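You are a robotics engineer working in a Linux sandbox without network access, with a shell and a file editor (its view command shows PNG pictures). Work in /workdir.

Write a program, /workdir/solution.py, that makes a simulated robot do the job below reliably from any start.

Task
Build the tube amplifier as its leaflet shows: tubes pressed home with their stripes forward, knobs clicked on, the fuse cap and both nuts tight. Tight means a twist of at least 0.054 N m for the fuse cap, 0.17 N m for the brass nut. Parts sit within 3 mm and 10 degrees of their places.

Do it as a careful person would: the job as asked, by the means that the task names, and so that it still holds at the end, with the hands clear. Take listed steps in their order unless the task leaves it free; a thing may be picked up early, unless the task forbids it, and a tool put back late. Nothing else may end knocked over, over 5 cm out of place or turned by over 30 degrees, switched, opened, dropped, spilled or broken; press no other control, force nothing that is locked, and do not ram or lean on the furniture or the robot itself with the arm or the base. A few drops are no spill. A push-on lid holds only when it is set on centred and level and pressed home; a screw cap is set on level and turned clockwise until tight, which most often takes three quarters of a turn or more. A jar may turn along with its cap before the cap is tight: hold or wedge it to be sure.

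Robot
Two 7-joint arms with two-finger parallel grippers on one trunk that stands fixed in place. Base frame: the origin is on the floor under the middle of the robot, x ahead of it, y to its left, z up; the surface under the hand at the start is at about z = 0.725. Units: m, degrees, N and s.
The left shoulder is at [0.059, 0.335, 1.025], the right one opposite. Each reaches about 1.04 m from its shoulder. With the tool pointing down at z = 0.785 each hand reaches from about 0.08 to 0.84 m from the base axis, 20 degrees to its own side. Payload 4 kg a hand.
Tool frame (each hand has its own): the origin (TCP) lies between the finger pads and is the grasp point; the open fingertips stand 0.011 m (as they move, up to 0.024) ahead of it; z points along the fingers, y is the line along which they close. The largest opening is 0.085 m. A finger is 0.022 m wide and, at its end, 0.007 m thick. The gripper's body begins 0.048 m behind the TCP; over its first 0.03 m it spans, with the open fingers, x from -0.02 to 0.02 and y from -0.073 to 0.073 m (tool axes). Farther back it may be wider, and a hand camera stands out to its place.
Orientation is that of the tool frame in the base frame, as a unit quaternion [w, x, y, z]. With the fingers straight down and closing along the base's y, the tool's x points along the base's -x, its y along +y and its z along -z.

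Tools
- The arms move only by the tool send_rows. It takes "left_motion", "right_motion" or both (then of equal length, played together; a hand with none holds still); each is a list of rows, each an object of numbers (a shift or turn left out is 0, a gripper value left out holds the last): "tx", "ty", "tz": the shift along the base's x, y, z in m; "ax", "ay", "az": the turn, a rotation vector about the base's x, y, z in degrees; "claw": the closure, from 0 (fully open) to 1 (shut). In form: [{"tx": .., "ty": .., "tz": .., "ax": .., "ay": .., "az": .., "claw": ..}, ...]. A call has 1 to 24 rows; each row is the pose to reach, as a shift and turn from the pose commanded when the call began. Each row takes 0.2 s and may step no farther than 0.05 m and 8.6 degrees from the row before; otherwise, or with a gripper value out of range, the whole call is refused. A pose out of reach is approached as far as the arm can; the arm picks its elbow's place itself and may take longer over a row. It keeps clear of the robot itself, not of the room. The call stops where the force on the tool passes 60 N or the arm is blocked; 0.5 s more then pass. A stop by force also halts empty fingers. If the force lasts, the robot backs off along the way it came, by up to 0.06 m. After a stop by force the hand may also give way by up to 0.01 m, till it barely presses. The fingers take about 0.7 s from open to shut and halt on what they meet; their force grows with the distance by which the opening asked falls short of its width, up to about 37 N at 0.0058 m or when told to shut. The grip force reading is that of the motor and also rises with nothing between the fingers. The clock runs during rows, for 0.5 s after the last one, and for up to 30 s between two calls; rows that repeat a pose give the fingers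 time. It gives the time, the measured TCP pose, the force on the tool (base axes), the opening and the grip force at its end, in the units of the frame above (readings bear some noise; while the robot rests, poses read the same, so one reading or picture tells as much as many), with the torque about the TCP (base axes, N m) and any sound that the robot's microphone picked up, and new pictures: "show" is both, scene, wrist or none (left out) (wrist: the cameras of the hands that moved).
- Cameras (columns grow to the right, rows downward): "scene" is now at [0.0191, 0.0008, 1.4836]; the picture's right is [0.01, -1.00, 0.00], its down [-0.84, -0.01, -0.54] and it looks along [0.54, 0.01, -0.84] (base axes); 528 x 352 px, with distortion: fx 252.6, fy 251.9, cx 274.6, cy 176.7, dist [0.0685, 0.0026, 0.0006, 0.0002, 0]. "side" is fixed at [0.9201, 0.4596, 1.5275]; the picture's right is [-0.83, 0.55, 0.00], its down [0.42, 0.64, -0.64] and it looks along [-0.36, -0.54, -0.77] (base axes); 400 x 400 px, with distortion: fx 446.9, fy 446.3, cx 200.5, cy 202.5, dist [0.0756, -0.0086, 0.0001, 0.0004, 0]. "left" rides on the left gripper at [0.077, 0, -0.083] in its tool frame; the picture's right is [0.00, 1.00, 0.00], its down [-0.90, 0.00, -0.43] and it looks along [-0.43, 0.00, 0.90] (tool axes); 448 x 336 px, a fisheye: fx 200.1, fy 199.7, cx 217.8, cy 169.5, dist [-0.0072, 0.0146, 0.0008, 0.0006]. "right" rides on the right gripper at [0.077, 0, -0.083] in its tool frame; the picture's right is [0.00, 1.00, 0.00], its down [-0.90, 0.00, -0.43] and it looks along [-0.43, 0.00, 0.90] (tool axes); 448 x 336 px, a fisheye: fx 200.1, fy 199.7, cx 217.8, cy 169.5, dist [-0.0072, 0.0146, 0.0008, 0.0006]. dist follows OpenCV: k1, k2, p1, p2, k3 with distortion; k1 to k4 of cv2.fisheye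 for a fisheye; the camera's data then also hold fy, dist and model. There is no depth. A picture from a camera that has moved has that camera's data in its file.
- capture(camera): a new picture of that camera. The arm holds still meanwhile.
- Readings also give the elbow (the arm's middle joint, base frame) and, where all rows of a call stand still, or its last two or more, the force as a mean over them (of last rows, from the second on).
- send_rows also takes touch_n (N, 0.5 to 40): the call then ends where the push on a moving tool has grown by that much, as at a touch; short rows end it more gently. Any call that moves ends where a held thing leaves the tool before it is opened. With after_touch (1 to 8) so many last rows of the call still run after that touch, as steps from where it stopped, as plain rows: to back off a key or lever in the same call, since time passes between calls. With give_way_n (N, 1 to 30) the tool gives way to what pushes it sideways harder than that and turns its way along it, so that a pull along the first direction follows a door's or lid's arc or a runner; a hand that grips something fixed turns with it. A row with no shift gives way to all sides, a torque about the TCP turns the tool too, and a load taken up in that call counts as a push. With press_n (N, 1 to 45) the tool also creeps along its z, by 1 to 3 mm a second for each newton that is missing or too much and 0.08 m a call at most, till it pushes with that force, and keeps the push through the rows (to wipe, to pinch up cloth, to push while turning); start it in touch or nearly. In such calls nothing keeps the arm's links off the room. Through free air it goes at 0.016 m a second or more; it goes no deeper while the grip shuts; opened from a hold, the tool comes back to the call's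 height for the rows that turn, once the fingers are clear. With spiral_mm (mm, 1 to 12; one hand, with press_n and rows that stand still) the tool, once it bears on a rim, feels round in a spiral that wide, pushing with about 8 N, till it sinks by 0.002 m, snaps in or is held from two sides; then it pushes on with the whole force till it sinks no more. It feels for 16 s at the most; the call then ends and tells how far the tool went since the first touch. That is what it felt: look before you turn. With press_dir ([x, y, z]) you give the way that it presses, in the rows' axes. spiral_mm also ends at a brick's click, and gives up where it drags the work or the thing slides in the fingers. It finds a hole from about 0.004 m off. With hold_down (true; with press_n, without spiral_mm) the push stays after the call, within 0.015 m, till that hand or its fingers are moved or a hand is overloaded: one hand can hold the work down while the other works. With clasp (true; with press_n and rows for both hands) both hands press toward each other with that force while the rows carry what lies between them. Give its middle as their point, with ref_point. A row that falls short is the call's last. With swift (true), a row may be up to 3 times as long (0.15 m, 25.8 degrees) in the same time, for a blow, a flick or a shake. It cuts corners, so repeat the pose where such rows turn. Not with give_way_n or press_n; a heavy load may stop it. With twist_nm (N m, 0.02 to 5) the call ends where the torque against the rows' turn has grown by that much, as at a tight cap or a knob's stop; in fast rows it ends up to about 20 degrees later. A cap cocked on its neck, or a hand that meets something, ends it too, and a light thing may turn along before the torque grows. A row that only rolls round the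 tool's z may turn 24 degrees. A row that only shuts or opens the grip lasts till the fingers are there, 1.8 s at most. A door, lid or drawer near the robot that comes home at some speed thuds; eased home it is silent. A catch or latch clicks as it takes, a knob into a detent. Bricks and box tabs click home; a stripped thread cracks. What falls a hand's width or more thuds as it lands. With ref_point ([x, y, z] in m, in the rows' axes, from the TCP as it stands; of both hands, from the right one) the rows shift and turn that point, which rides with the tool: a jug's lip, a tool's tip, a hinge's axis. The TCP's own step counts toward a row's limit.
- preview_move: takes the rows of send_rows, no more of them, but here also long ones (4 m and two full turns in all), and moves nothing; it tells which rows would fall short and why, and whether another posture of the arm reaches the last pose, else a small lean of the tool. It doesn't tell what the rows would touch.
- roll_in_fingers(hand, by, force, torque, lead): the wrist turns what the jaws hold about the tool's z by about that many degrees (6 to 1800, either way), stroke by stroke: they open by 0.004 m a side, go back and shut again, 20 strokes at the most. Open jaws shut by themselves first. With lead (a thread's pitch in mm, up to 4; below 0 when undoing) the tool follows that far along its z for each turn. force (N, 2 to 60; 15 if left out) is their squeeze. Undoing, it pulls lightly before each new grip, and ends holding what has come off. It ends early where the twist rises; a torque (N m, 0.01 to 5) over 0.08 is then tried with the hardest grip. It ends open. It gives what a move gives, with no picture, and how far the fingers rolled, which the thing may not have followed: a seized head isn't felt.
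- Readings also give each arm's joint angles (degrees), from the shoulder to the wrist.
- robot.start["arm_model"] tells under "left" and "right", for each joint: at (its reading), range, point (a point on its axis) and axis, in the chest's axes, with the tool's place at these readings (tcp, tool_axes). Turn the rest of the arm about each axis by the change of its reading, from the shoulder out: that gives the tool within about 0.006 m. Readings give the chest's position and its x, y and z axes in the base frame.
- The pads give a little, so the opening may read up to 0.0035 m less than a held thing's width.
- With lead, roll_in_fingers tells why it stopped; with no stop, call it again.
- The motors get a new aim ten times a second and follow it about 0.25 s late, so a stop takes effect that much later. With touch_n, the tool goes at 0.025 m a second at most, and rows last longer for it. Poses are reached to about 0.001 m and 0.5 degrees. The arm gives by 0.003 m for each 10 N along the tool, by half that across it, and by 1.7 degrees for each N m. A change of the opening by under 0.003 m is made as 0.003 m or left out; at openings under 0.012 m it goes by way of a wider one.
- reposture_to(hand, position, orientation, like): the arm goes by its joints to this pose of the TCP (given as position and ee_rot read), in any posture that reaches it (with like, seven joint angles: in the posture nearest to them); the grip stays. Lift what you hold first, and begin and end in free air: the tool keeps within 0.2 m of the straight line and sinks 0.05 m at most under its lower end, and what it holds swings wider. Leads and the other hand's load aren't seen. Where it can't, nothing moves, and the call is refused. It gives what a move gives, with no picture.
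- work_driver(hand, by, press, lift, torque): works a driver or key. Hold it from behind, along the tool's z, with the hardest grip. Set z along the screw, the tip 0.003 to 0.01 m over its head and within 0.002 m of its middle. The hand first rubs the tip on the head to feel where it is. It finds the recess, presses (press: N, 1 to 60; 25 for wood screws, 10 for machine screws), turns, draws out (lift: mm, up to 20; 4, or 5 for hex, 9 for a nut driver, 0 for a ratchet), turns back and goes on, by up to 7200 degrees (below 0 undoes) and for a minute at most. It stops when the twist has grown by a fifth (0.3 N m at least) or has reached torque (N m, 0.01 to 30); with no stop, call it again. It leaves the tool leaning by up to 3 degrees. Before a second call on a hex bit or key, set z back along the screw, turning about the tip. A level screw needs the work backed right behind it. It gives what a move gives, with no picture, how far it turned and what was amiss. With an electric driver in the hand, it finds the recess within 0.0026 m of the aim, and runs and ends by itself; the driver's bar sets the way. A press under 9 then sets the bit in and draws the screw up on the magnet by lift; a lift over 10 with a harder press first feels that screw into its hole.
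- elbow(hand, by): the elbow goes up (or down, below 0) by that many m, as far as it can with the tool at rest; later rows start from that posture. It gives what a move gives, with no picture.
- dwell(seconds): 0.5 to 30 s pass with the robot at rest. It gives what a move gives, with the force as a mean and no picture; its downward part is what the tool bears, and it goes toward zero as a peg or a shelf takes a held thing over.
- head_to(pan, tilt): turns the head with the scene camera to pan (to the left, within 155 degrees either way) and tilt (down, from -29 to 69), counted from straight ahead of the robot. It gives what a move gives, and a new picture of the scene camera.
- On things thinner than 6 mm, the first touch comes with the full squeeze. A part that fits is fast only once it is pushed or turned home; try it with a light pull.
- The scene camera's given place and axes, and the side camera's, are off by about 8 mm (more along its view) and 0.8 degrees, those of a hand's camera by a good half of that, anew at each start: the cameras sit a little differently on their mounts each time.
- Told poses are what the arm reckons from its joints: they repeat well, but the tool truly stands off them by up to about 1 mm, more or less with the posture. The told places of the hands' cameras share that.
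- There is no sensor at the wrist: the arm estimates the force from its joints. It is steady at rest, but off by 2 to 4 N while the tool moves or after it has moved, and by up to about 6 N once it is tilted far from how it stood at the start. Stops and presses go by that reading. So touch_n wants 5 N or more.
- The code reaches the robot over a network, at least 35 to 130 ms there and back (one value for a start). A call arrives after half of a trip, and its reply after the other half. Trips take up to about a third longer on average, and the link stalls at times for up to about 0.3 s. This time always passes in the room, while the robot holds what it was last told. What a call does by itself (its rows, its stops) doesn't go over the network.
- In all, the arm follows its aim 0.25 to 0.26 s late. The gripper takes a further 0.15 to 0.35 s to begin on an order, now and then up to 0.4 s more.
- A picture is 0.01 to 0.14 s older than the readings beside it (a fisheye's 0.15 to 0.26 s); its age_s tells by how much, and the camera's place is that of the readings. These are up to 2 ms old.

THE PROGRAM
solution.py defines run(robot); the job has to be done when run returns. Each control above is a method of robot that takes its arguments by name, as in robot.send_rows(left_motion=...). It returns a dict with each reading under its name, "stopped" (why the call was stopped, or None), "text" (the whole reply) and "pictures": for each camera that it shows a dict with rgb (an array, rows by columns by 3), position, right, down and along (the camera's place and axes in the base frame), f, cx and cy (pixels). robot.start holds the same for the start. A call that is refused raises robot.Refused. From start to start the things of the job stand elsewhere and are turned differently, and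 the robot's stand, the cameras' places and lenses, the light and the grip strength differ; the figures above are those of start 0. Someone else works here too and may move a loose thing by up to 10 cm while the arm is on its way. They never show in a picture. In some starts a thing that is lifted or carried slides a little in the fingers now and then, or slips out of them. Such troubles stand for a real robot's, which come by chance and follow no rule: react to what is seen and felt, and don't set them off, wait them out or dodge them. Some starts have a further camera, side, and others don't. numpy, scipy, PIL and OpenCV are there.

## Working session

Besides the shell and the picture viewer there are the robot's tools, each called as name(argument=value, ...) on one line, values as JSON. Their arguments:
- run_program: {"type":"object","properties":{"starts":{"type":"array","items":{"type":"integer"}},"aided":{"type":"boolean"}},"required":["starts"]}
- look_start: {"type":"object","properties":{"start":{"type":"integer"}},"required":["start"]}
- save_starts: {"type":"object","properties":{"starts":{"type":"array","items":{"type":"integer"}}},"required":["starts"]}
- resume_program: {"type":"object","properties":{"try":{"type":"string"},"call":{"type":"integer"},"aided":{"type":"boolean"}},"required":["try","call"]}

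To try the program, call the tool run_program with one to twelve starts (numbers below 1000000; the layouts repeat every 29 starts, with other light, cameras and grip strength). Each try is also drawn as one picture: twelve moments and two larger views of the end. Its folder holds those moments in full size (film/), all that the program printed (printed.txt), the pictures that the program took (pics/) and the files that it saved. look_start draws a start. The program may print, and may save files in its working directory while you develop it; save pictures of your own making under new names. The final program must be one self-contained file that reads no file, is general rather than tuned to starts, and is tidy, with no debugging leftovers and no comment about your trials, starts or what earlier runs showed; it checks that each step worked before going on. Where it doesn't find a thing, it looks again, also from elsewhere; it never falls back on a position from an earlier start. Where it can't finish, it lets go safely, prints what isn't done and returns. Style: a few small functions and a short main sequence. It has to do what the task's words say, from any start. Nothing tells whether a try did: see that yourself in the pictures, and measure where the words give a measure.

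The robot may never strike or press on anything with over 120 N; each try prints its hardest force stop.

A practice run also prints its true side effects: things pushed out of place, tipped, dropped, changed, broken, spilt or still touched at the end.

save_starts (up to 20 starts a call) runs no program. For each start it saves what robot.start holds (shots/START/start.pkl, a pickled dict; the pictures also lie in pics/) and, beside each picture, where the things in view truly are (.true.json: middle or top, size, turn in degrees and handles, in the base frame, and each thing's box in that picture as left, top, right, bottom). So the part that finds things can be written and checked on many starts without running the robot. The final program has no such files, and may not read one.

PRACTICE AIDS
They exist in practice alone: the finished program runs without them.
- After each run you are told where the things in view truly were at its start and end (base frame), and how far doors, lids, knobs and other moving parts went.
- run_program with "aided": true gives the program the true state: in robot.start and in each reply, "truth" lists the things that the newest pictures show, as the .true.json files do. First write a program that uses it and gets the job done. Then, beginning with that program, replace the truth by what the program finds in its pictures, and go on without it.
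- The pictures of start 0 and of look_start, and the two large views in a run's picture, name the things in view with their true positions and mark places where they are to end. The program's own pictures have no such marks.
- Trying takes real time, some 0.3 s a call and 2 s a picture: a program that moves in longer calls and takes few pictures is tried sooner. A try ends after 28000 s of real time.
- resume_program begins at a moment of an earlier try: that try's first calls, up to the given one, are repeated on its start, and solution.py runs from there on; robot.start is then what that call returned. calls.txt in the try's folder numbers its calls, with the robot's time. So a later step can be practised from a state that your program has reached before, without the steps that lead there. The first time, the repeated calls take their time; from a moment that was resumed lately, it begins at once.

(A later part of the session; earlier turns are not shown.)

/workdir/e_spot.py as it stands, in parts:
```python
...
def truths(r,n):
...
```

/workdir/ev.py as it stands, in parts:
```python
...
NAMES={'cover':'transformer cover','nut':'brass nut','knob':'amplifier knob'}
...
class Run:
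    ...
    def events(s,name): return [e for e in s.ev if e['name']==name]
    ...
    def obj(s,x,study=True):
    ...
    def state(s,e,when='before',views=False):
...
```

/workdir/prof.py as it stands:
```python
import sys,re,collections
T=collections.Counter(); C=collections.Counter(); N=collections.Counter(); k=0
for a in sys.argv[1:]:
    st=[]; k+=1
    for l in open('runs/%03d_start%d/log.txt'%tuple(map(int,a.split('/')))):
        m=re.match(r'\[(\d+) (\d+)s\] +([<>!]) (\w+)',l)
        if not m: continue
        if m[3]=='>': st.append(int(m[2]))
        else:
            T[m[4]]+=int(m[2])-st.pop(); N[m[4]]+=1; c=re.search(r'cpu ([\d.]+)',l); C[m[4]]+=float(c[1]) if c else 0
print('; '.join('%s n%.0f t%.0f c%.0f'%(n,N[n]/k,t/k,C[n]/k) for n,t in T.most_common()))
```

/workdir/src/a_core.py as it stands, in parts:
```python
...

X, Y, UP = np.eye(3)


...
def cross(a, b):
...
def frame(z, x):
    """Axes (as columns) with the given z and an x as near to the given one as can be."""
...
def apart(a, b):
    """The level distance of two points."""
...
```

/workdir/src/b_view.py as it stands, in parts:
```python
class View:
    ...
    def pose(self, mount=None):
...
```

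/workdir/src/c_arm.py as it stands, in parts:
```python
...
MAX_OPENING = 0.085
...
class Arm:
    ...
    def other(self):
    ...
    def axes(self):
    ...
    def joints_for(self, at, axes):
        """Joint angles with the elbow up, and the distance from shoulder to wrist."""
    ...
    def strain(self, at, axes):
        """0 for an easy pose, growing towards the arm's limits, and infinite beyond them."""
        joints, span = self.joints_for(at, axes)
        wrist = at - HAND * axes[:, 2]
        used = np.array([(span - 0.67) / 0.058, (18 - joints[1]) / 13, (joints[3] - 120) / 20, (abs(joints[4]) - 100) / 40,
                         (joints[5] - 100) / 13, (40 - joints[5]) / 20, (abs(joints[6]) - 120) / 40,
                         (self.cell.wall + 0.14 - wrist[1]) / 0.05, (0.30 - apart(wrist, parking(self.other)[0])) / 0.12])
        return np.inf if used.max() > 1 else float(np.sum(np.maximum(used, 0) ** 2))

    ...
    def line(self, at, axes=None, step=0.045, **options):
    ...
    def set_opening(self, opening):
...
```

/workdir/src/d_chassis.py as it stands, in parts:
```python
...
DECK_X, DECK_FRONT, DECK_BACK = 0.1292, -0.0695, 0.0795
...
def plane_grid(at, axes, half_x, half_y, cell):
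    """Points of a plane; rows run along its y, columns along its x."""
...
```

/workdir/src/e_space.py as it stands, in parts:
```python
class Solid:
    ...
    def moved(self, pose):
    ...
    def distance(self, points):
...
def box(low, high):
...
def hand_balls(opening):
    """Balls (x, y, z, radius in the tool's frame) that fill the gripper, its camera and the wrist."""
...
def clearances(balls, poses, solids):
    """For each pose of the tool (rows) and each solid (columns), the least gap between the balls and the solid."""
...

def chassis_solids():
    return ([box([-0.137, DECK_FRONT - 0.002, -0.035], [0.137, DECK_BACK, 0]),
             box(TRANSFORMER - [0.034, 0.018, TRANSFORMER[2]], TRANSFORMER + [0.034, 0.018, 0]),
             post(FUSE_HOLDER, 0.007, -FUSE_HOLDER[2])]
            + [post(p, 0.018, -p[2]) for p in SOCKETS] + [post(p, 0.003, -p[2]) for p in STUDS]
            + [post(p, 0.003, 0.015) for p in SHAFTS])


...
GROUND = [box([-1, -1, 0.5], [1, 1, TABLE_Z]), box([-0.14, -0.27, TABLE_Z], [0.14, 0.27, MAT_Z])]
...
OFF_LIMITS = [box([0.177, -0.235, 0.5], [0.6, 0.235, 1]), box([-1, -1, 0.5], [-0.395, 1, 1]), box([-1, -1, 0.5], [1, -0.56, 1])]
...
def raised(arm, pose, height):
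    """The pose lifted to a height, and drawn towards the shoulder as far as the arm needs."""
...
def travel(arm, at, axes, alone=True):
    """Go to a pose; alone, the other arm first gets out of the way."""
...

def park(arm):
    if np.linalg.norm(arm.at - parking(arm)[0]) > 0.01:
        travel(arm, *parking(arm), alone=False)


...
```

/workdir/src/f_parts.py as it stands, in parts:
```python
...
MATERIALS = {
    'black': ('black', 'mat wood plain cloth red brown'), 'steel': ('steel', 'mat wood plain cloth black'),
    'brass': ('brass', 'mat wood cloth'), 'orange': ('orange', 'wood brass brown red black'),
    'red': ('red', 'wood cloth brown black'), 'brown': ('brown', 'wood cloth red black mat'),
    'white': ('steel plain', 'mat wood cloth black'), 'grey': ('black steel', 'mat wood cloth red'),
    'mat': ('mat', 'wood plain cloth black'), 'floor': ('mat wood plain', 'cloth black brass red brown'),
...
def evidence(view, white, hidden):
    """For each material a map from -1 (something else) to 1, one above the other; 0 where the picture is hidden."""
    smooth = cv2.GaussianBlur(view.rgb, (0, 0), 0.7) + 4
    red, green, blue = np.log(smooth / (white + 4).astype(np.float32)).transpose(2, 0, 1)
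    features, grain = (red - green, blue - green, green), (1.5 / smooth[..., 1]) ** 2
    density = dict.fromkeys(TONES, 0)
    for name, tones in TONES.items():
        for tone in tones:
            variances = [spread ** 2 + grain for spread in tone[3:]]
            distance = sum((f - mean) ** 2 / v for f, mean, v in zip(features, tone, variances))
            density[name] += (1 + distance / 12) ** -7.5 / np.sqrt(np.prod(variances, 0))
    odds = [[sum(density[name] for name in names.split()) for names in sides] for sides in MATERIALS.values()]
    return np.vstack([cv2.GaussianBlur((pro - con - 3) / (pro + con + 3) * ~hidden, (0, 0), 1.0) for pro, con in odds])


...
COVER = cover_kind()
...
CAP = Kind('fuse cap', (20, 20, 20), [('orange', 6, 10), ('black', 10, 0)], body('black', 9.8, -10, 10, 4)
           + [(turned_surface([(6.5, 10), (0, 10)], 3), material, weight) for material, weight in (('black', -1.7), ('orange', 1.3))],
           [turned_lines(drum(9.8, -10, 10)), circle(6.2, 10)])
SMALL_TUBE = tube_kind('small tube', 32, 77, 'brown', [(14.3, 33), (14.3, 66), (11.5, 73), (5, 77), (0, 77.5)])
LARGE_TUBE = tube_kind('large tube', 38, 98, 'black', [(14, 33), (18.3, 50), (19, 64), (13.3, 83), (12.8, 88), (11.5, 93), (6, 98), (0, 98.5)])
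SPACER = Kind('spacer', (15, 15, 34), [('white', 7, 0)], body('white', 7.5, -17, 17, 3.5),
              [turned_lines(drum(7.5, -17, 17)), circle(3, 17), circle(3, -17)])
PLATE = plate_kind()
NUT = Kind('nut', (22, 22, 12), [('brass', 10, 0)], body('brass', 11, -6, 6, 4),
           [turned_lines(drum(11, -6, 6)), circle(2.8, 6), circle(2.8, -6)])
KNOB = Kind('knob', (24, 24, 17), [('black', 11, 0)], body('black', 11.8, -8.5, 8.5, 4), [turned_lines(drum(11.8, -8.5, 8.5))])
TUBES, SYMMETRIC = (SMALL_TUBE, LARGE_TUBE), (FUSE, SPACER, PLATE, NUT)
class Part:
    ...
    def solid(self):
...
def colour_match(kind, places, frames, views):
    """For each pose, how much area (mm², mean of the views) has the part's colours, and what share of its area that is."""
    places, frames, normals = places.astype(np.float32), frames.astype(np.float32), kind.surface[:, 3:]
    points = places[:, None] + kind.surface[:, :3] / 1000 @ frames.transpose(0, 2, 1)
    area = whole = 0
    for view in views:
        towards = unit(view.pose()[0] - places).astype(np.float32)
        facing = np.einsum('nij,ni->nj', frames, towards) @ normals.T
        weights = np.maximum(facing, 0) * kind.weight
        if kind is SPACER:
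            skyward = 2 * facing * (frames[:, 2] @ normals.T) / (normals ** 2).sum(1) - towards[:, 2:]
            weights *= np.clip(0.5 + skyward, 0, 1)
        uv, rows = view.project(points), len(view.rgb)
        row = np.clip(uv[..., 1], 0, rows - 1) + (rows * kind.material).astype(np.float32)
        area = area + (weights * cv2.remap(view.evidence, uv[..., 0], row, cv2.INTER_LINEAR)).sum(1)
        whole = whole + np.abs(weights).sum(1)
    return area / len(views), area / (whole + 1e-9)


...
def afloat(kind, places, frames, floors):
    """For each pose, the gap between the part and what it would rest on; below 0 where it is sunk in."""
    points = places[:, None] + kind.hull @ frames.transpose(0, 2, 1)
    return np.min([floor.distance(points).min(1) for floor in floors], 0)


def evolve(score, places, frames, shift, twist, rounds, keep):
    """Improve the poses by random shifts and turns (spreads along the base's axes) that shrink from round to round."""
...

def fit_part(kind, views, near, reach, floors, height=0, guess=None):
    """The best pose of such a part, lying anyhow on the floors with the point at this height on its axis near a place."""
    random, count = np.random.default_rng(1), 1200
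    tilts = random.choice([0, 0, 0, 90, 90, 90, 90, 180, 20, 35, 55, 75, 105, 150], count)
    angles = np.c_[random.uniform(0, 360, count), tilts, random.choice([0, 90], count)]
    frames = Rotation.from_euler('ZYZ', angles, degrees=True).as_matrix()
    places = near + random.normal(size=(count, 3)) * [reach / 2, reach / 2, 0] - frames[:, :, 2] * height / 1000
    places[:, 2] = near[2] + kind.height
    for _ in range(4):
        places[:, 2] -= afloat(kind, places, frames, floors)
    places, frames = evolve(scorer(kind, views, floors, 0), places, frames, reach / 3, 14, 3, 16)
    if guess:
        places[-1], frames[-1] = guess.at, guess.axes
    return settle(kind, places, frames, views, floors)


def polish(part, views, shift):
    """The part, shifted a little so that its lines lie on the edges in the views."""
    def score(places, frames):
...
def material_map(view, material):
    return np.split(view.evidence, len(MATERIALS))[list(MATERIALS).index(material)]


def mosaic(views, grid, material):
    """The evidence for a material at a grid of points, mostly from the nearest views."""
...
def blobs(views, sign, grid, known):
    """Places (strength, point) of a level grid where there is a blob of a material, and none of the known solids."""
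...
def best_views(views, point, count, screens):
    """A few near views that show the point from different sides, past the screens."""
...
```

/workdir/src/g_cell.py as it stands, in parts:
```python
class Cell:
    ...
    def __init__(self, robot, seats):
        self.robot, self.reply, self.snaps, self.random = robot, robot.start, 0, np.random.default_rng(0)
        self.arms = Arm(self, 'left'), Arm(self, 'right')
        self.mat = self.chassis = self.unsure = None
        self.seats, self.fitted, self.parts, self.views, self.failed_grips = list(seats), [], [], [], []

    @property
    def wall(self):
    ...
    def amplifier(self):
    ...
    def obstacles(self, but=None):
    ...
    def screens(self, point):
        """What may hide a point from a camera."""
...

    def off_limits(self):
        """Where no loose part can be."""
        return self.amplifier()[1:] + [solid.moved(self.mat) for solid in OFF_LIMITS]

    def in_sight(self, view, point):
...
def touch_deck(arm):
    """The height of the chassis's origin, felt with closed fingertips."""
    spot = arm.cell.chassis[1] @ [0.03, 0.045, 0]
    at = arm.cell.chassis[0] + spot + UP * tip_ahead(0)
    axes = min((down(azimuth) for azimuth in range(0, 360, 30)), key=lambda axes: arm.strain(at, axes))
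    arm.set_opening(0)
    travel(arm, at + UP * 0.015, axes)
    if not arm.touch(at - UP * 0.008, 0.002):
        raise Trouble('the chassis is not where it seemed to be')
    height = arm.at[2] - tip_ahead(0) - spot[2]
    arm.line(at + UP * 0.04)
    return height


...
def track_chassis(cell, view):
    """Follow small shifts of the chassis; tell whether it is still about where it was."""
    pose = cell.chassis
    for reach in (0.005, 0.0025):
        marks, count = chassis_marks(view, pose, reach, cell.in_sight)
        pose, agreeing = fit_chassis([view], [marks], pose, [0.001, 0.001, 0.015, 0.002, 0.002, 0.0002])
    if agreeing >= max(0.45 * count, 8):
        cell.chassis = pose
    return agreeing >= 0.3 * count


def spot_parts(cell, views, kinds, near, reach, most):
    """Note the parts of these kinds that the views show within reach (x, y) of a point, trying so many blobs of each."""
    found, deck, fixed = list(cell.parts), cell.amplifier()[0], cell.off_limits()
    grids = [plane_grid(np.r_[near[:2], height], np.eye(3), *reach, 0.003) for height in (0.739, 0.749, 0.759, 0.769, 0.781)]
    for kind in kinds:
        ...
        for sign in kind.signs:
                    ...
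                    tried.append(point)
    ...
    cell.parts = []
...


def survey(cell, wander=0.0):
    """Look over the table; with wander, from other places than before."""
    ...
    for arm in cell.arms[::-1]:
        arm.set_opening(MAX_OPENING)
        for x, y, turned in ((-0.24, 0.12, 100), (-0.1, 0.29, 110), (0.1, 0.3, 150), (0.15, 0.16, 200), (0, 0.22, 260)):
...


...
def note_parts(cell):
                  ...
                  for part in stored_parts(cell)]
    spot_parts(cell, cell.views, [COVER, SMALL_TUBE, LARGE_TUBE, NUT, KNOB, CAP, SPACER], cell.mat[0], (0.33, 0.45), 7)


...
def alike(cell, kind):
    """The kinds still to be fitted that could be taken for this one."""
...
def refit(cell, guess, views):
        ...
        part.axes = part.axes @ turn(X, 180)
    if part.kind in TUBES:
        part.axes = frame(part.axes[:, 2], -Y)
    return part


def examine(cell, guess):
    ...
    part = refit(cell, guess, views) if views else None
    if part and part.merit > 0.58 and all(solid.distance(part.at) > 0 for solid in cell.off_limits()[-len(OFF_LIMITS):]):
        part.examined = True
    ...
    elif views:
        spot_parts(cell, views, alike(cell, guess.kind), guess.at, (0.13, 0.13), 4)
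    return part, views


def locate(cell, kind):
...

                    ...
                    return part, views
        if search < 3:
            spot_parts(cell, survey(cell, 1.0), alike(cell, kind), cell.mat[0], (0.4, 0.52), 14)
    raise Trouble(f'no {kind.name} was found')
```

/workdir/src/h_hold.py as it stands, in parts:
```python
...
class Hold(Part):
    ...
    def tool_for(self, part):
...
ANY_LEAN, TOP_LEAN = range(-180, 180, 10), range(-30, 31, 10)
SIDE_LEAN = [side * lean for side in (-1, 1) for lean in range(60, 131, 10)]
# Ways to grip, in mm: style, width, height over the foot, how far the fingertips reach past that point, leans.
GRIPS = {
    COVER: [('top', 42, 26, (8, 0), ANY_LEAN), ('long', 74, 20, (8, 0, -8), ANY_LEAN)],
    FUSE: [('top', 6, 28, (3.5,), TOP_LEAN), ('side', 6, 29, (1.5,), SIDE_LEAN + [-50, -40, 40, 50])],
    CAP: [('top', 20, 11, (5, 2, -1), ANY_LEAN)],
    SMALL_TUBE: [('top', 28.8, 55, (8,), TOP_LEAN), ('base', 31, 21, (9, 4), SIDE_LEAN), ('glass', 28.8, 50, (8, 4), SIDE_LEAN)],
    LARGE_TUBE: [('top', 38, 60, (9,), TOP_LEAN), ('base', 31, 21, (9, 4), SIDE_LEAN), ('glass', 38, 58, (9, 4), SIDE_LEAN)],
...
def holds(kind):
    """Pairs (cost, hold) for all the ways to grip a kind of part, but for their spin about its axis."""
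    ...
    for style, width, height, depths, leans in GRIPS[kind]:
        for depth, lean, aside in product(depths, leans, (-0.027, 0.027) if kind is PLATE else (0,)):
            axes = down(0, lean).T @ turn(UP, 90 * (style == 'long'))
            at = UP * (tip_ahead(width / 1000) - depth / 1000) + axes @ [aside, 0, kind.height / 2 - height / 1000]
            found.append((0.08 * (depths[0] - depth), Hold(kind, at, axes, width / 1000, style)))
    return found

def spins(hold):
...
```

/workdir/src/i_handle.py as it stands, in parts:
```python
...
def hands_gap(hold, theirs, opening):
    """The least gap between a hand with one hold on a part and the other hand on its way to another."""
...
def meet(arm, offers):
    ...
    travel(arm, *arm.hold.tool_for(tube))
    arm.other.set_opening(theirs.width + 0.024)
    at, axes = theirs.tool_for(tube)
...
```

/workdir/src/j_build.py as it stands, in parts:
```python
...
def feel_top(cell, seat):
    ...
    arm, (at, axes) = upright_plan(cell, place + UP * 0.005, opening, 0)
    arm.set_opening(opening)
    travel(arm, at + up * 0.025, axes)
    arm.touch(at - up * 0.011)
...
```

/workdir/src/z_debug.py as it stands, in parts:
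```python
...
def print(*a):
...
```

```bash
cd /workdir && python prof.py 24/34 24/45 2>&1 | head -60; cat e_spot.py; cat dev.py; grep -h '< feel_top' runs/024_start*/log.txt | awk '{print $5}' | sort -n | awk '{a[NR]=$1} END {for(i=1;i<=NR;i++) printf "%s ", a[i]*1000; print ""}'; grep -h 't [0-9]* calls' runs/024_start*/printed.txt
```

```text
fit n15 t3180 c410; examine n28 t792 c120; tighten n3 t628 c3; grasp n20 t583 c8; screw n3 t572 c3; insert n17 t480 c26; survey n4 t281 c30; hover n17 t216 c11; feel_top n13 t169 c3; read_stripe n4 t166 c18; hand_over n6 t110 c13; calibrate n1 t92 c15; take_stock n1 t70 c88; lower n17 t58 c0; recover n8 t50 c0; press_home n7 t40 c13; put_down n2 t36 c2; touch_deck n1 t17 c0; overview n1 t16 c2; place_chassis n1 t0 c5; spot_parts n6 t0 c166; refit n28 t0 c46; pick_plan n23 t0 c92; track_chassis n17 t0 c4; meeting_plan n8 t0 c6; refit_hold n10 t0 c6
from ev import *
import sys
from multiprocessing import Pool
DATA=[(22,s) for s in (13,16,5,8,20,7,21,23,28)]+[(21,19),(19,0)]
if len(sys.argv)>1: DATA=[tuple(map(int,a.split('/'))) for a in sys.argv[1:]]
def truths(r,n):
    out=[]
    for k in sorted(r.truths,reverse=True):
        if k<=n and k>n-45:
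            for t in r.truths[k]:
                if not any(o['name']==t['name'] and np.linalg.norm(np.subtract(o['centre'],t['centre']))<0.012 for o in out): out.append(t)
    return out
def job(d):
    r=Run(*d); e=r.events('spot_parts')[0]; c=r.state(e,views=True); t0=time.process_time()
    note_parts(c)
    T=truths(r,e['n']); used=set(); s=''; ms={}
    for t in T:
        k=[k for k in KINDS.values() if NAMES.get(k.name,k.name)==t['name']]
        if not k or k[0] in (FUSE,PLATE): continue
        k=k[0]; P=[p for p in c.parts if p.kind in ((KNOB,CAP) if k in (KNOB,CAP) else (k,)) and np.linalg.norm(p.at-t['centre'])<0.012]
        if not P: s+=' MISS %s@%s/%.0f;'%(k.name,np.round(np.array(t['centre'])*100).astype(int).tolist(),t['tilt']); continue
        p=P[0]; used.add(id(p)); err=np.linalg.norm(p.at-t['centre'])*1000
        dt=abs(p.tilt-t['tilt']); dt=min(dt,abs(180-p.tilt-t['tilt'])) if k in SYMMETRIC+(KNOB,) else dt
        if err>5 or dt>25 or p.kind is not k or p.merit<0.55: s+=' %s(%s) e%.0f t%.0f/%.0f m%.2f;'%(k.name,p.kind.name[:4] if p.kind is not k else '',err,p.tilt,t['tilt'],p.merit)
    s+=' FALSE '+' '.join('%s%s%.2f'%(p.kind.name,np.round(p.at*100).astype(int).tolist(),p.merit) for p in c.parts if id(p) not in used and p.kind not in (FUSE,PLATE))
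    return '%s cpu%.0f:%s'%(d[1],time.process_time()-t0,s)
if __name__=='__main__':
    with Pool(2) as P:
        for s in P.imap(job,DATA): print(s,flush=True)
import glob,pickle,sys
for f in sorted(glob.glob('/workdir/src/[a-w]_*.py')): exec(compile(open(f).read(),f,'exec'))
from mont import mont
np.set_printoptions(precision=4,suppress=True,linewidth=170)
-3 -2 -2 -2 -2 -2 -1 -1 -1 -1 -1 -1 -1 -1 -1 -1 -1 -1 -1 -1 -1 -1 -1 -1 -1 -1 0 0 0 0 0 0 0 0 0 0 0 0 0 0 0 0 0 0 0 0 0 0 0 0 0 0 0 0 0 0 0 0 0 0 0 0 0 0 1 1 1 2 2 2 2 2 2 3 3 3 3 3 5 6 6 6 6 6 6 7 7 15 25 26 
t 3161 calls 1265 real 5745 cpu 432
t 5120 calls 2048 real 8163 cpu 1310
t 3258 calls 1274 real 6172 cpu 764
t 2878 calls 1222 real 5199 cpu 382
t 6197 calls 2350 real 9150 cpu 1439
t 3995 calls 1601 real 6848 cpu 1018
t 9206 calls 3266 real 12280 cpu 2898
t 3822 calls 1549 real 6739 cpu 646
t 1953 calls 817 real 4151 cpu 342
t 2615 calls 1093 real 4949 cpu 393
```

```bash
cd /workdir && cp -r src src_024 && cat > ed.py <<'EOF'
def sub(f,a,b,n=1):
    f='/workdir/src/'+f; s=open(f).read(); assert s.count(a)==n,(f,s.count(a),a[:60]); open(f,'w').write(s.replace(a,b))
EOF
cat > t8.py <<'EOF'
from ev import *
for kind in TUBES:
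    for _,h in holds(kind):
        if _>0 and 0: continue
        if h.style=='base': offs=[e for c,o in holds(kind) if o.style=='top' and abs(o.lean)<15 for e in spins(o)]
        else: offs=[e for c,o in holds(kind) if o.style=='base' and c==0 and 65<o.lean<115 for e in spins(o)[::2]]
        g=np.array([hands_gap(h,t,t.width+0.024) for t in offs])
        print(kind.name[0],h.style,round(h.lean),'%.1f'%_,'%.0f'%(g.max()*1000),int((g>0.003).sum()),end=' | ')
    print()
EOF
python t8.py; python e_spot.py 24/45 24/34 24/36 24/29 24/31 24/32 24/38 24/40 24/49 24/55
```

```text
s top -30 0.0 29 42 | s top -20 0.0 29 47 | s top -10 0.0 29 50 | s top 0 0.0 30 52 | s top 10 0.0 29 52 | s top 20 0.0 29 50 | s top 30 0.0 29 47 | s base -60 0.0 7 4 | s base -70 0.0 12 42 | s base -80 0.0 16 72 | s base -90 0.0 21 72 | s base -100 0.0 26 72 | s base -110 0.0 30 72 | s base -120 0.0 32 72 | s base -130 0.0 33 72 | s base 60 0.0 -3 0 | s base 70 0.0 12 20 | s base 80 0.0 16 64 | s base 90 0.0 21 72 | s base 100 0.0 26 72 | s base 110 0.0 30 72 | s base 120 0.0 32 72 | s base 130 0.0 33 72 | s base -60 0.4 9 9 | s base -70 0.4 14 42 | s base -80 0.4 16 72 | s base -90 0.4 22 72 | s base -100 0.4 27 72 | s base -110 0.4 30 72 | s base -120 0.4 32 72 | s base -130 0.4 33 72 | s base 60 0.4 -2 0 | s base 70 0.4 14 20 | s base 80 0.4 17 67 | s base 90 0.4 22 72 | s base 100 0.4 27 72 | s base 110 0.4 30 72 | s base 120 0.4 32 72 | s base 130 0.4 33 72 | s glass -60 0.0 24 35 | s glass -70 0.0 20 33 | s glass -80 0.0 14 31 | s glass -90 0.0 9 21 | s glass -100 0.0 6 5 | s glass -110 0.0 5 5 | s glass -120 0.0 4 2 | s glass -130 0.0 2 0 | s glass 60 0.0 24 37 | s glass 70 0.0 20 33 | s glass 80 0.0 14 27 | s glass 90 0.0 9 21 | s glass 100 0.0 6 5 | s glass 110 0.0 5 5 | s glass 120 0.0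 4 2 | s glass 130 0.0 2 0 | s glass -60 0.3 24 37 | s glass -70 0.3 21 35 | s glass -80 0.3 15 31 | s glass -90 0.3 9 23 | s glass -100 0.3 6 7 | s glass -110 0.3 5 5 | s glass -120 0.3 4 2 | s glass -130 0.3 3 0 | s glass 60 0.3 24 37 | s glass 70 0.3 21 35 | s glass 80 0.3 15 31 | s glass 90 0.3 9 21 | s glass 100 0.3 6 7 | s glass 110 0.3 5 5 | s glass 120 0.3 4 2 | s glass 130 0.3 3 0 | 
l top -30 0.0 34 44 | l top -20 0.0 34 47 | l top -10 0.0 34 50 | l top 0 0.0 35 48 | l top 10 0.0 34 53 | l top 20 0.0 34 50 | l top 30 0.0 34 47 | l base -60 0.0 11 23 | l base -70 0.0 16 46 | l base -80 0.0 22 72 | l base -90 0.0 25 72 | l base -100 0.0 30 72 | l base -110 0.0 35 72 | l base -120 0.0 38 72 | l base -130 0.0 39 72 | l base 60 0.0 -2 0 | l base 70 0.0 14 22 | l base 80 0.0 22 67 | l base 90 0.0 25 72 | l base 100 0.0 30 72 | l base 110 0.0 35 72 | l base 120 0.0 38 72 | l base 130 0.0 39 72 | l base -60 0.4 12 19 | l base -70 0.4 18 46 | l base -80 0.4 22 72 | l base -90 0.4 25 72 | l base -100 0.4 31 72 | l base -110 0.4 36 72 | l base -120 0.4 38 72 | l base -130 0.4 39 72 | l base 60 0.4 -2 0 | l base 70 0.4 18 20 | l base 80 0.4 22 67 | l base 90 0.4 25 72 | l base 100 0.4 31 72 | l base 110 0.4 36 72 | l base 120 0.4 38 72 | l base 130 0.4 39 72 | l glass -60 0.0 32 39 | l glass -70 0.0 28 37 | l glass -80 0.0 22 37 | l glass -90 0.0 17 31 | l glass -100 0.0 13 25 | l glass -110 0.0 12 19 | l glass -120 0.0 9 5 | l glass -130 0.0 7 5 | l glass 60 0.0 32 41 | l glass 70 0.0 28 37 | l glass 80 0.0 22 31 | l glass 90 0.0 17 29 | l glass 100 0.0 13 25 | l glass 110 0.0 12 19 | l glass 120 0.0 9 5 | l glass 130 0.0 7 5 | l glass -60 0.4 32 39 | l glass -70 0.4 30 37 | l glass -80 0.4 23 37 | l glass -90 0.4 17 29 | l glass -100 0.4 13 25 | l glass -110 0.4 11 21 |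 l glass -120 0.4 10 5 | l glass -130 0.4 7 5 | l glass 60 0.4 32 41 | l glass 70 0.4 30 37 | l glass 80 0.4 23 37 | l glass 90 0.4 17 27 | l glass 100 0.4 13 25 | l glass 110 0.4 11 21 | l glass 120 0.4 10 5 | l glass 130 0.4 7 5 | 
45 cpu78: MISS fuse cap@[74, -16, 74]/0; FALSE large tube[84, -43, 74]0.65 spacer[82, -15, 73]0.60 knob[84, -41, 73]0.49 spacer[56, -44, 73]0.48 spacer[57, -41, 74]0.47 fuse cap[84, -41, 74]0.46 spacer[56, -39, 74]0.46
34 cpu77: FALSE large tube[88, -46, 74]0.80 large tube[78, -46, 77]0.79 spacer[78, -21, 73]0.59 spacer[51, -49, 73]0.45
36 cpu104: small tube() e7 t71/54 m0.76; FALSE large tube[79, -46, 77]0.78 spacer[58, -6, 78]0.69 fuse cap[91, -46, 74]0.48 knob[92, -47, 74]0.47
29 cpu109: FALSE large tube[93, -41, 74]0.81 large tube[83, -43, 74]0.63 fuse cap[97, -44, 74]0.53 knob[84, -41, 74]0.49 fuse cap[83, -41, 74]0.46
31 cpu107: FALSE large tube[88, -41, 74]0.83 large tube[81, -42, 74]0.56 large tube[58, 21, 76]0.47 knob[79, -41, 74]0.49 fuse cap[92, -45, 74]0.46
32 cpu104: cover() e3 t77/15 m0.84; FALSE large tube[88, -51, 74]0.86 large tube[78, -51, 77]0.77 spacer[78, -29, 74]0.69 spacer[79, 9, 73]0.57
38 cpu103: cover() e1 t179/0 m1.01; knob() e6 t2/31 m0.88; FALSE large tube[88, -46, 74]0.82 large tube[79, -46, 77]0.75 fuse cap[49, 30, 74]0.58 knob[93, -49, 74]0.51 knob[49, 30, 74]0.47
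40 cpu104: cover() e3 t91/0 m0.94; FALSE large tube[78, -46, 77]0.79 large tube[88, -46, 74]0.72 knob[57, 25, 75]0.50 fuse cap[57, 26, 75]0.45
49 cpu101: knob(fuse) e1 t85/93 m0.88; FALSE large tube[83, -41, 77]0.72 knob[84, -41, 74]0.48
55 cpu101: FALSE large tube[88, -36, 74]0.80 large tube[78, -36, 77]0.69 large tube[81, -36, 75]0.62 spacer[62, -4, 77]0.80 knob[79, -36, 74]0.47 spacer[51, -34, 74]0.46
```

```bash
cd /workdir && cat > e1.py <<'EOF'
from ed import sub
# memory
sub('f_parts.py',"""    \"\"\"For each material a map from -1 (something else) to 1, one above the other; 0 where the picture is hidden.\"\"\"""",
 """    \"\"\"For each material a map from -1000 (something else) to 1000, one above the other; 0 where the picture is hidden.\"\"\"""")
sub('f_parts.py',"""    return np.vstack([cv2.GaussianBlur((pro - con - 3) / (pro + con + 3) * ~hidden, (0, 0), 1.0) for pro, con in odds])""",
"""    maps = [cv2.GaussianBlur((pro - con - 3) / (pro + con + 3) * ~hidden, (0, 0), 1.0) for pro, con in odds]
    return np.int16(1000 * np.vstack(maps))""")
sub('f_parts.py',"cv2.remap(view.evidence, uv[..., 0], row, cv2.INTER_LINEAR)).sum(1)","cv2.remap(view.evidence, uv[..., 0], row, cv2.INTER_LINEAR)).sum(1) / 1000")
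sub('f_parts.py',"[list(MATERIALS).index(material)]\n\n\ndef mosaic","[list(MATERIALS).index(material)] / np.float32(1000)\n\n\ndef mosaic")
sub('f_parts.py','''def fit_part(kind, views, near, reach, floors, height=0, guess=None):
    """The best pose of such a part, lying anyhow on the floors with the point at this height on its axis near a place."""
    random, count = np.random.default_rng(1), 1200
''','''def resting_poses(kind, near, reach, floors, height, count):
    """Random poses of such a part on the floors, with the point at this height on its axis near a place."""
    random = np.random.default_rng(1)
''')
sub('f_parts.py','''        places[:, 2] -= afloat(kind, places, frames, floors)
    places, frames = evolve(''','''        places[:, 2] -= afloat(kind, places, frames, floors)
    return places, frames


def fit_part(kind, views, near, reach, floors, height=0, guess=None):
    """The best pose of such a part, lying anyhow with the point at this height on its axis near a place."""
    floors = [floor for floor in floors if floor.distance(near) < kind.size.max() + 0.03]
    places, frames = resting_poses(kind, near, reach, floors, height, 1200)
    places, frames = evolve(''')
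sub('a_core.py','X, Y, UP = np.eye(3)\n','X, Y, UP = np.eye(3)\n')
EOF
python e1.py && cat > t9.py <<'EOF'
from ev import *
import sys
from multiprocessing import Pool
from e_spot import truths
cv2.setNumThreads(1)
def job(d):
    r=Run(*d); e=r.events('spot_parts')[0]; cell=r.state(e,views=True); views=cell.views; T=truths(r,e['n'])
    near,reach=cell.mat[0],(0.33,0.45); deck,fixed=cell.amplifier()[0],cell.off_limits()
    grids=[plane_grid(np.r_[near[:2],h],np.eye(3),*reach,0.003) for h in (0.739,0.749,0.759,0.769)]
    out=''; tb=tp=0
    for kind in (COVER,SMALL_TUBE,LARGE_TUBE,NUT,KNOB,CAP,SPACER):
        known=fixed+[p.solid() for p in cell.parts if p.merit>0.75 and p.kind.size.max()>0.07 and p.kind is not kind]
        tt=[np.array(t['centre']) for t in T if t['name']==NAMES.get(kind.name,kind.name)]
        for sign in kind.signs:
            t0=time.process_time()
            places=[b for g in grids for b in blobs(views,sign,g,known+[deck])]; tried=[]
            tb+=time.process_time()-t0; t0=time.process_time()
            for st,p in sorted(places,key=lambda b:-b[0]):
                if len(tried)<24 and all(apart(p,o[0])>0.014 for o in tried):
                    vs=best_views(views,p,3,cell.screens(p)); fl=[f for f in cell.floors() if f.distance(p)<kind.size.max()+0.03]
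                    P,F=resting_poses(kind,p,0.008,fl,sign[2],200)
                    tried.append((p,st,colour_match(kind,P,F,vs)[1].max()))
            tp+=time.process_time()-t0
            r1=[];r2=[]
            for t in tt:
                ok=[i for i,o in enumerate(tried) if apart(o[0],t)<kind.size.max()/2+0.004]
                o2=list(np.argsort([-o[2] for o in tried]))
                r1.append(min(ok,default=99)); r2.append(min([o2.index(i) for i in ok],default=99))
            out+=' %s/%s %s>%s'%(kind.name[:3],sign[0][:2],max(r1,default=-1),max(r2,default=-1))
    return '%d tb%.0f tp%.0f'%(d[1],tb,tp)+out
if __name__=='__main__':
    with Pool(2) as P:
        for s in P.imap(job,[(24,s) for s in (45,34,36,29,31,32,38,40,49,55)]+[(22,s) for s in (13,8,21,23,28)]): print(s,flush=True)
EOF
python t9.py
```

```text
45 tb18 tp10 cov/re 0>0 sma/br 2>1 lar/bl 2>5 nut/br 1>1 kno/bl 2>2 fus/or 7>0 fus/bl 16>11 spa/wh 2>1
34 tb20 tp11 cov/re 0>0 sma/br 2>1 lar/bl 10>5 nut/br 1>1 kno/bl 3>2 fus/or 2>0 fus/bl 6>5 spa/wh 1>1
36 tb19 tp9 cov/re 0>0 sma/br 1>1 lar/bl 5>6 nut/br 1>1 kno/bl 2>2 fus/or 2>0 fus/bl 12>8 spa/wh 1>3
29 tb20 tp10 cov/re 0>0 sma/br 2>1 lar/bl 10>4 nut/br 1>1 kno/bl 2>2 fus/or 2>0 fus/bl 7>5 spa/wh 1>1
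31 tb19 tp10 cov/re 0>0 sma/br 2>1 lar/bl 11>5 nut/br 1>1 kno/bl 2>2 fus/or 3>0 fus/bl 10>5 spa/wh 1>1
32 tb20 tp11 cov/re 0>0 sma/br 2>1 lar/bl 12>6 nut/br 1>1 kno/bl 2>2 fus/or 1>0 fus/bl 5>4 spa/wh 2>1
38 tb20 tp9 cov/re 0>0 sma/br 3>1 lar/bl 9>5 nut/br 1>1 kno/bl 2>2 fus/or 1>0 fus/bl 12>7 spa/wh 1>1
40 tb20 tp10 cov/re 0>0 sma/br 2>1 lar/bl 9>8 nut/br 1>1 kno/bl 2>2 fus/or 1>0 fus/bl 10>6 spa/wh 3>1
49 tb20 tp10 cov/re 0>0 sma/br 2>1 lar/bl 1>5 nut/br 1>1 kno/bl 2>2 fus/or 99>99 fus/bl 3>3 spa/wh 1>1
55 tb20 tp10 cov/re 0>0 sma/br 3>1 lar/bl 9>4 nut/br 1>1 kno/bl 2>2 fus/or 99>99 fus/bl 3>3 spa/wh 1>1
13 tb20 tp10 cov/re 0>0 sma/br 3>1 lar/bl 13>3 nut/br 1>1 kno/bl 2>2 fus/or 1>0 fus/bl 8>5 spa/wh 1>1
8 tb20 tp11 cov/re 0>0 sma/br 1>1 lar/bl 1>4 nut/br 1>1 kno/bl 2>2 fus/or 99>99 fus/bl 3>3 spa/wh 4>3
21 tb20 tp10 cov/re 0>0 sma/br 4>1 lar/bl 13>6 nut/br 1>1 kno/bl 2>2 fus/or 99>99 fus/bl 3>3 spa/wh 1>4
23 tb20 tp11 cov/re 0>0 sma/br 2>1 lar/bl 12>4 nut/br 1>1 kno/bl 2>2 fus/or 3>0 fus/bl 10>6 spa/wh 2>7
28 tb20 tp9 cov/re 0>0 sma/br 2>1 lar/bl 6>4 nut/br 1>1 kno/bl 2>2 fus/or 2>0 fus/bl 11>8 spa/wh 1>1
```

```bash
cd /workdir && cat > e2.py <<'EOF'
from ed import sub
# ---- cell: where parts may be
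sub('e_space.py',"""def chassis_solids():
""","""OVER_DECK = box([-0.137, DECK_FRONT, -0.035], [0.137, DECK_BACK, 0.05])


def chassis_solids():
""")
sub('g_cell.py',"""        self.seats, self.fitted, self.parts, self.views, self.failed_grips = list(seats), [], [], [], []
""","""        self.seats, self.fitted, self.parts, self.views, self.failed_grips = list(seats), [], [], [], []
        self.strayed, self.searches = set(), 0
""")
sub('g_cell.py','''    def off_limits(self):
        """Where no loose part can be."""
        return self.amplifier()[1:] + [solid.moved(self.mat) for solid in OFF_LIMITS]
''','''    def off_limits(self, kind):
        """Where no loose part of this kind can be; on the chassis only if one has strayed from a hand."""
        return [solid.moved(self.mat) for solid in OFF_LIMITS] + [OVER_DECK.moved(self.chassis)] * (kind not in self.strayed)
''')
s=open('/workdir/src/g_cell.py').read()
a=s.index('def spot_parts'); b=s.index('def survey')
s=s[:a]+'''def likely_places(cell, views, kind, sign, grids, known, count):
    """Of so many blobs with a sign of this kind of part, rows (place, views of it), the likeliest first."""
    deck, tried = cell.amplifier()[0], []
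    places = [blob for grid in grids[:-1] for blob in blobs(views, sign, grid, known + [deck])]
    if kind in cell.strayed:
        places += [blob for blob in blobs(views, sign, grids[-1], known) if deck.distance(blob[1]) < 0.011]
    for strength, point in sorted(places, key=lambda blob: -blob[0]):
        if len(tried) < count and all(apart(point, other) > 0.014 for _, other, _ in tried):
            near = best_views(views, point, 3, cell.screens(point))
            colours = colour_match(kind, *resting_poses(kind, point, 0.008, cell.floors(), sign[2], 200), near)[1].max()
            tried.append((colours + 0.3 * strength, point, near))
    return [row[1:] for row in sorted(tried, key=lambda row: -row[0])]


def spot_parts(cell, views, kinds, near, reach, most):
    """Note the parts of these kinds that the views show within reach (x, y) of a point, trying so many places for each."""
    found, fixed = list(cell.parts), cell.amplifier()[1:]
    grids = [np.float32(plane_grid(np.r_[near[:2], z], np.eye(3), *reach, 0.003)) for z in (0.739, 0.749, 0.759, 0.769, 0.781)]
    for kind, sign in [(kind, sign) for kind in kinds for sign in kind.signs]:
        sure = [part for part in found if part.merit > 0.75]
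        known = fixed + cell.off_limits(kind) + [part.solid() for part in sure if part.kind.size.max() > 0.07]
        for point, seen_in in likely_places(cell, views, kind, sign, grids, known, 4 * most)[:most]:
            if not any(part.kind is kind and part.merit > 0.75 and part.solid().distance(point) < 0.008 for part in found):
                found.append(fit_part(kind, seen_in, point, 0.01, cell.floors(), sign[2]))
    cell.parts = []
    for part in sorted(found, key=lambda part: -part.merit - 0.35 * (part.kind.size.max() > 0.07)):
        rivals = [other.solid() for other in cell.parts if other.kind is part.kind or other.merit > 0.75]
        if part.merit > 0.45 and all(solid.distance(part.at) > 0.003 for solid in fixed + cell.off_limits(part.kind) + rivals):
            cell.parts.append(part)


'''+s[b:]
open('/workdir/src/g_cell.py','w').write(s)
sub('g_cell.py',"cell.mat[0], (0.33, 0.45), 7)","cell.mat[0], (0.33, 0.45), 6)")
sub('g_cell.py',"for solid in cell.off_limits()[-len(OFF_LIMITS):]):","for solid in cell.off_limits(part.kind)):")
sub('g_cell.py',"guess.at, (0.13, 0.13), 4)","guess.at, (0.13, 0.13), 3)")
sub('g_cell.py',"""        if search < 3:
            spot_parts(cell, survey(cell, 1.0), alike(cell, kind), cell.mat[0], (0.4, 0.52), 14)""",
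"""        if search < 3 and cell.searches < 8:
            cell.searches += 1
            spot_parts(cell, survey(cell, 1.0), alike(cell, kind), cell.mat[0], (0.4, 0.52), 10)""")
sub('g_cell.py',"""    if part.kind in TUBES:
        part.axes = frame(part.axes[:, 2], -Y)
""","""    if part.kind in TUBES:
        part.axes = frame(part.axes[:, 2], -Y)
    if part.kind is PLATE and abs(part.axes[2, 1]) < 0.14:
        part.axes = frame(cross(part.axes[:, 0], cross(UP, part.axes[:, 0])), part.axes[:, 0])
""")
sub('g_cell.py',"    return agreeing >= 0.3 * count","    return agreeing >= 0.3 * count or count < 12")
sub('f_parts.py',"""    floors = [floor for floor in floors if floor.distance(near) < kind.size.max() + 0.03]
    places, frames = resting_poses(""","""    places, frames = resting_poses(""")
sub('f_parts.py',"""    return np.min([floor.distance(points).min(1) for floor in floors], 0)
""","""    reach = np.linalg.norm(places - places[0], axis=1).max() + kind.size.max() / 2 + 0.02
    return np.min([floor.distance(points).min(1) for floor in floors if floor.distance(places[0]) < reach] or [np.ones(len(places))], 0)
""")
# ---- opening in the clear
sub('e_space.py','''def park(arm):
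''','''def preset(arm, opening):
    """Set empty fingers to an opening, after rising as far as they need to meet nothing."""
    if abs(arm.opening - opening) > 0.001:
        balls = np.vstack([hand_balls(each) for each in np.linspace(arm.opening, opening, 6)])
        poses = [raised(arm, arm.aim, arm.aim[0][2] + rise) for rise in np.arange(0, 0.12, 0.01)]
        gaps = clearances(balls, poses, arm.cell.obstacles() if arm.cell.chassis else GROUND).min(1)
        if first := np.argmax(np.minimum(gaps, 0.005)):
            arm.line(*poses[first], step=0.015)
        arm.set_opening(opening)


def park(arm):
''')
sub('g_cell.py',"""    arm.set_opening(0)
    travel(arm, at + UP * 0.015, axes)""","""    preset(arm, 0)
    travel(arm, at + UP * 0.015, axes)""")
sub('g_cell.py',"arm.set_opening(MAX_OPENING)","preset(arm, MAX_OPENING)",2)
sub('i_handle.py',"""    arm.set_opening(opening)
    travel(arm, pose[0] + way, pose[1])""","""    preset(arm, opening)
    travel(arm, pose[0] + way, pose[1])""")
sub('i_handle.py',"arm.other.set_opening(theirs.width + 0.024)","preset(arm.other, theirs.width + 0.024)")
sub('j_build.py',"""    arm.set_opening(opening)
    travel(arm, at + up""","""    preset(arm, opening)
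    travel(arm, at + up""",2)
# ---- grips
sub('h_hold.py',"""SIDE_LEAN = [side * lean for side in (-1, 1) for lean in range(60, 131, 10)]
""","""FUSE_LEAN, BASE_LEAN, GLASS_LEAN = ([side * lean for side in (-1, 1) for lean in range(least, most + 1, 10)]
                                    for least, most in ((40, 130), (70, 130), (60, 100)))
""")
sub('h_hold.py',"SIDE_LEAN + [-50, -40, 40, 50])","FUSE_LEAN)")
sub('h_hold.py',"('base', 31, 21, (9, 4), SIDE_LEAN)","('base', 31, 21, (9, 4), BASE_LEAN)",2)
sub('h_hold.py',"SIDE_LEAN)]","GLASS_LEAN)]",2)
sub('h_hold.py',"(-0.027, 0.027) if kind is PLATE","(-0.048, -0.027, 0.027, 0.048) if kind is PLATE")
sub('h_hold.py',"found.append((0.08 * (depths[0] - depth), Hold","found.append((0.08 * (depths[0] - depth) + 1.5 * (abs(aside) > 0.04), Hold")
sub('c_arm.py',"used = np.array([(span - 0.67) / 0.058, (18 - joints[1]) / 13,","used = np.array([(span - 0.67) / 0.058, (joints[0] - 45) / 35, (18 - joints[1]) / 13,")
EOF
python e2.py && python - <<'EOF'
from ev import *
r=Run(24,36)
for e in r.events('meeting_plan')[:14]:
    if 'error' in e: print('err'); continue
    c=r.state(e); arm=r.obj(e['args'][0]); th,tube=r.obj(e['result'])
    print(e['n'],arm.name,arm.hold.style,np.round(arm.joints_for(*arm.hold.tool_for(tube))[0]).tolist(),np.round(arm.other.joints_for(*th.tool_for(tube))[0]).tolist())
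EOF
cat e_feas.py; cat e_plan.py 2>/dev/null | head -40; ls *.py
```

```text
305 left base [7.0, 51.0, 0.0, 112.0, -71.0, 64.0, -41.0] [9.0, 44.0, 0.0, 119.0, -78.0, 57.0, 60.0]
342 right top [8.0, 45.0, 0.0, 119.0, -78.0, 58.0, -33.0] [18.0, 41.0, 0.0, 110.0, -57.0, 50.0, 114.0]
355 left base [18.0, 41.0, 0.0, 110.0, -57.0, 50.0, 114.0] [9.0, 44.0, 0.0, 119.0, -78.0, 57.0, -85.0]
err
err
err
445 left base [21.0, 36.0, 0.0, 120.0, -71.0, 37.0, 129.0] [21.0, 33.0, 0.0, 116.0, -60.0, 41.0, -16.0]
515 left glass [50.0, 40.0, 0.0, 89.0, 1.0, 66.0, -109.0] [90.0, 53.0, 0.0, 108.0, 56.0, 71.0, -89.0]
525 left glass [50.0, 40.0, 0.0, 89.0, 1.0, 66.0, -109.0] [90.0, 53.0, 0.0, 108.0, 56.0, 71.0, -89.0]
539 left glass [50.0, 40.0, 0.0, 89.0, 1.0, 66.0, -109.0] [90.0, 53.0, 0.0, 108.0, 56.0, 71.0, -89.0]
582 left base [20.0, 43.0, 0.0, 113.0, -54.0, 53.0, 124.0] [26.0, 30.0, 0.0, 126.0, -71.0, 36.0, 63.0]
649 left base [12.0, 63.0, 0.0, 94.0, -52.0, 82.0, 132.0] [26.0, 30.0, 0.0, 126.0, -71.0, 36.0, -2.0]
from ev import *
from truth import things
import sys
from multiprocessing import Pool
def job(s):
    r=Stub(); r.start=pickle.load(open('shots/%d/start.pkl'%s,'rb')); c=Cell(r,SEATS)
    T={t['name']:t for t in things(s)}; ch=T['amplifier chassis']; m=dict(centre=np.array(T['guard plate']['centre'])-[.095,0,0],yaw=-90)
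    c.mat=(np.r_[m['centre'][:2],0],turn(UP,m['yaw']+90)); R=turn(UP,ch['yaw']); c.chassis=(np.r_[(np.array(ch['centre'])-R@[0,.005,0])[:2],DECK_Z],R)
    out=[]
    for seat in SEATS:
        upright=[h for _,h in holds(seat.kind) if abs(h.lean)<36]
        least=[cheapest([(abs(h.lean)/40,e) for h in upright for e in (spins(h) if seat.kind in TUBES else [h])],lambda h: seat_plan(a,h,seat)[0])[0] for a in c.arms]
        t=seat.name[:1]+seat.kind.name[:2]+' %.1f/%.1f'%tuple(least) if min(least)>1 else ''
        if seat.kind not in TUBES+(KNOB,):
            opening=0.009*(seat.kind in (SPACER,NUT)); place=seat.foot+UP*(seat.kind.height+tip_ahead(opening))+X*0.099*(seat.kind is PLATE)
            try: upright_plan(c,place+UP*.005,opening,0)
            except Trouble: t+=' NOFEEL '+seat.name
        if seat.kind in THREADS:
            hold=holds(seat.kind)[0][1]
            try: upright_plan(c,seat.foot+UP*(tip_ahead(hold.width)+0.002+0.004*(seat.kind is CAP)),hold.width+.009,90)
            except Trouble: t+=' NOSCREW '+seat.name
        out+=[t] if t else []
        c.fitted+=seat.solids()
    return '%d %s yaw %.0f: %s'%(s,mm(c.chassis[0][:2]),ch['yaw'],'; '.join(out))
if __name__=='__main__':
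    free_spots=lambda c:None
    with Pool(2) as P:
        for s in P.imap(job,range(29)): print(s,flush=True)
cal.py
calls.py
dev.py
e1.py
e2.py
e_feas.py
e_fit.py
e_spot.py
ed.py
ev.py
fake.py
holdstat.py
lg.py
m1.py
m10.py
m11.py
m12.py
m13.py
m14.py
m15.py
m16.py
m17.py
m18.py
m19.py
m2.py
m20.py
m21.py
m22.py
m23.py
m24.py
m3.py
m4.py
m5.py
m6.py
m7.py
m8.py
m9.py
mont.py
prof.py
solution.py
stripestat.py
t1.py
t2.py
t3.py
t4.py
t5.py
t6.py
t7.py
t8.py
t9.py
trace.py
truth.py
up.py
```

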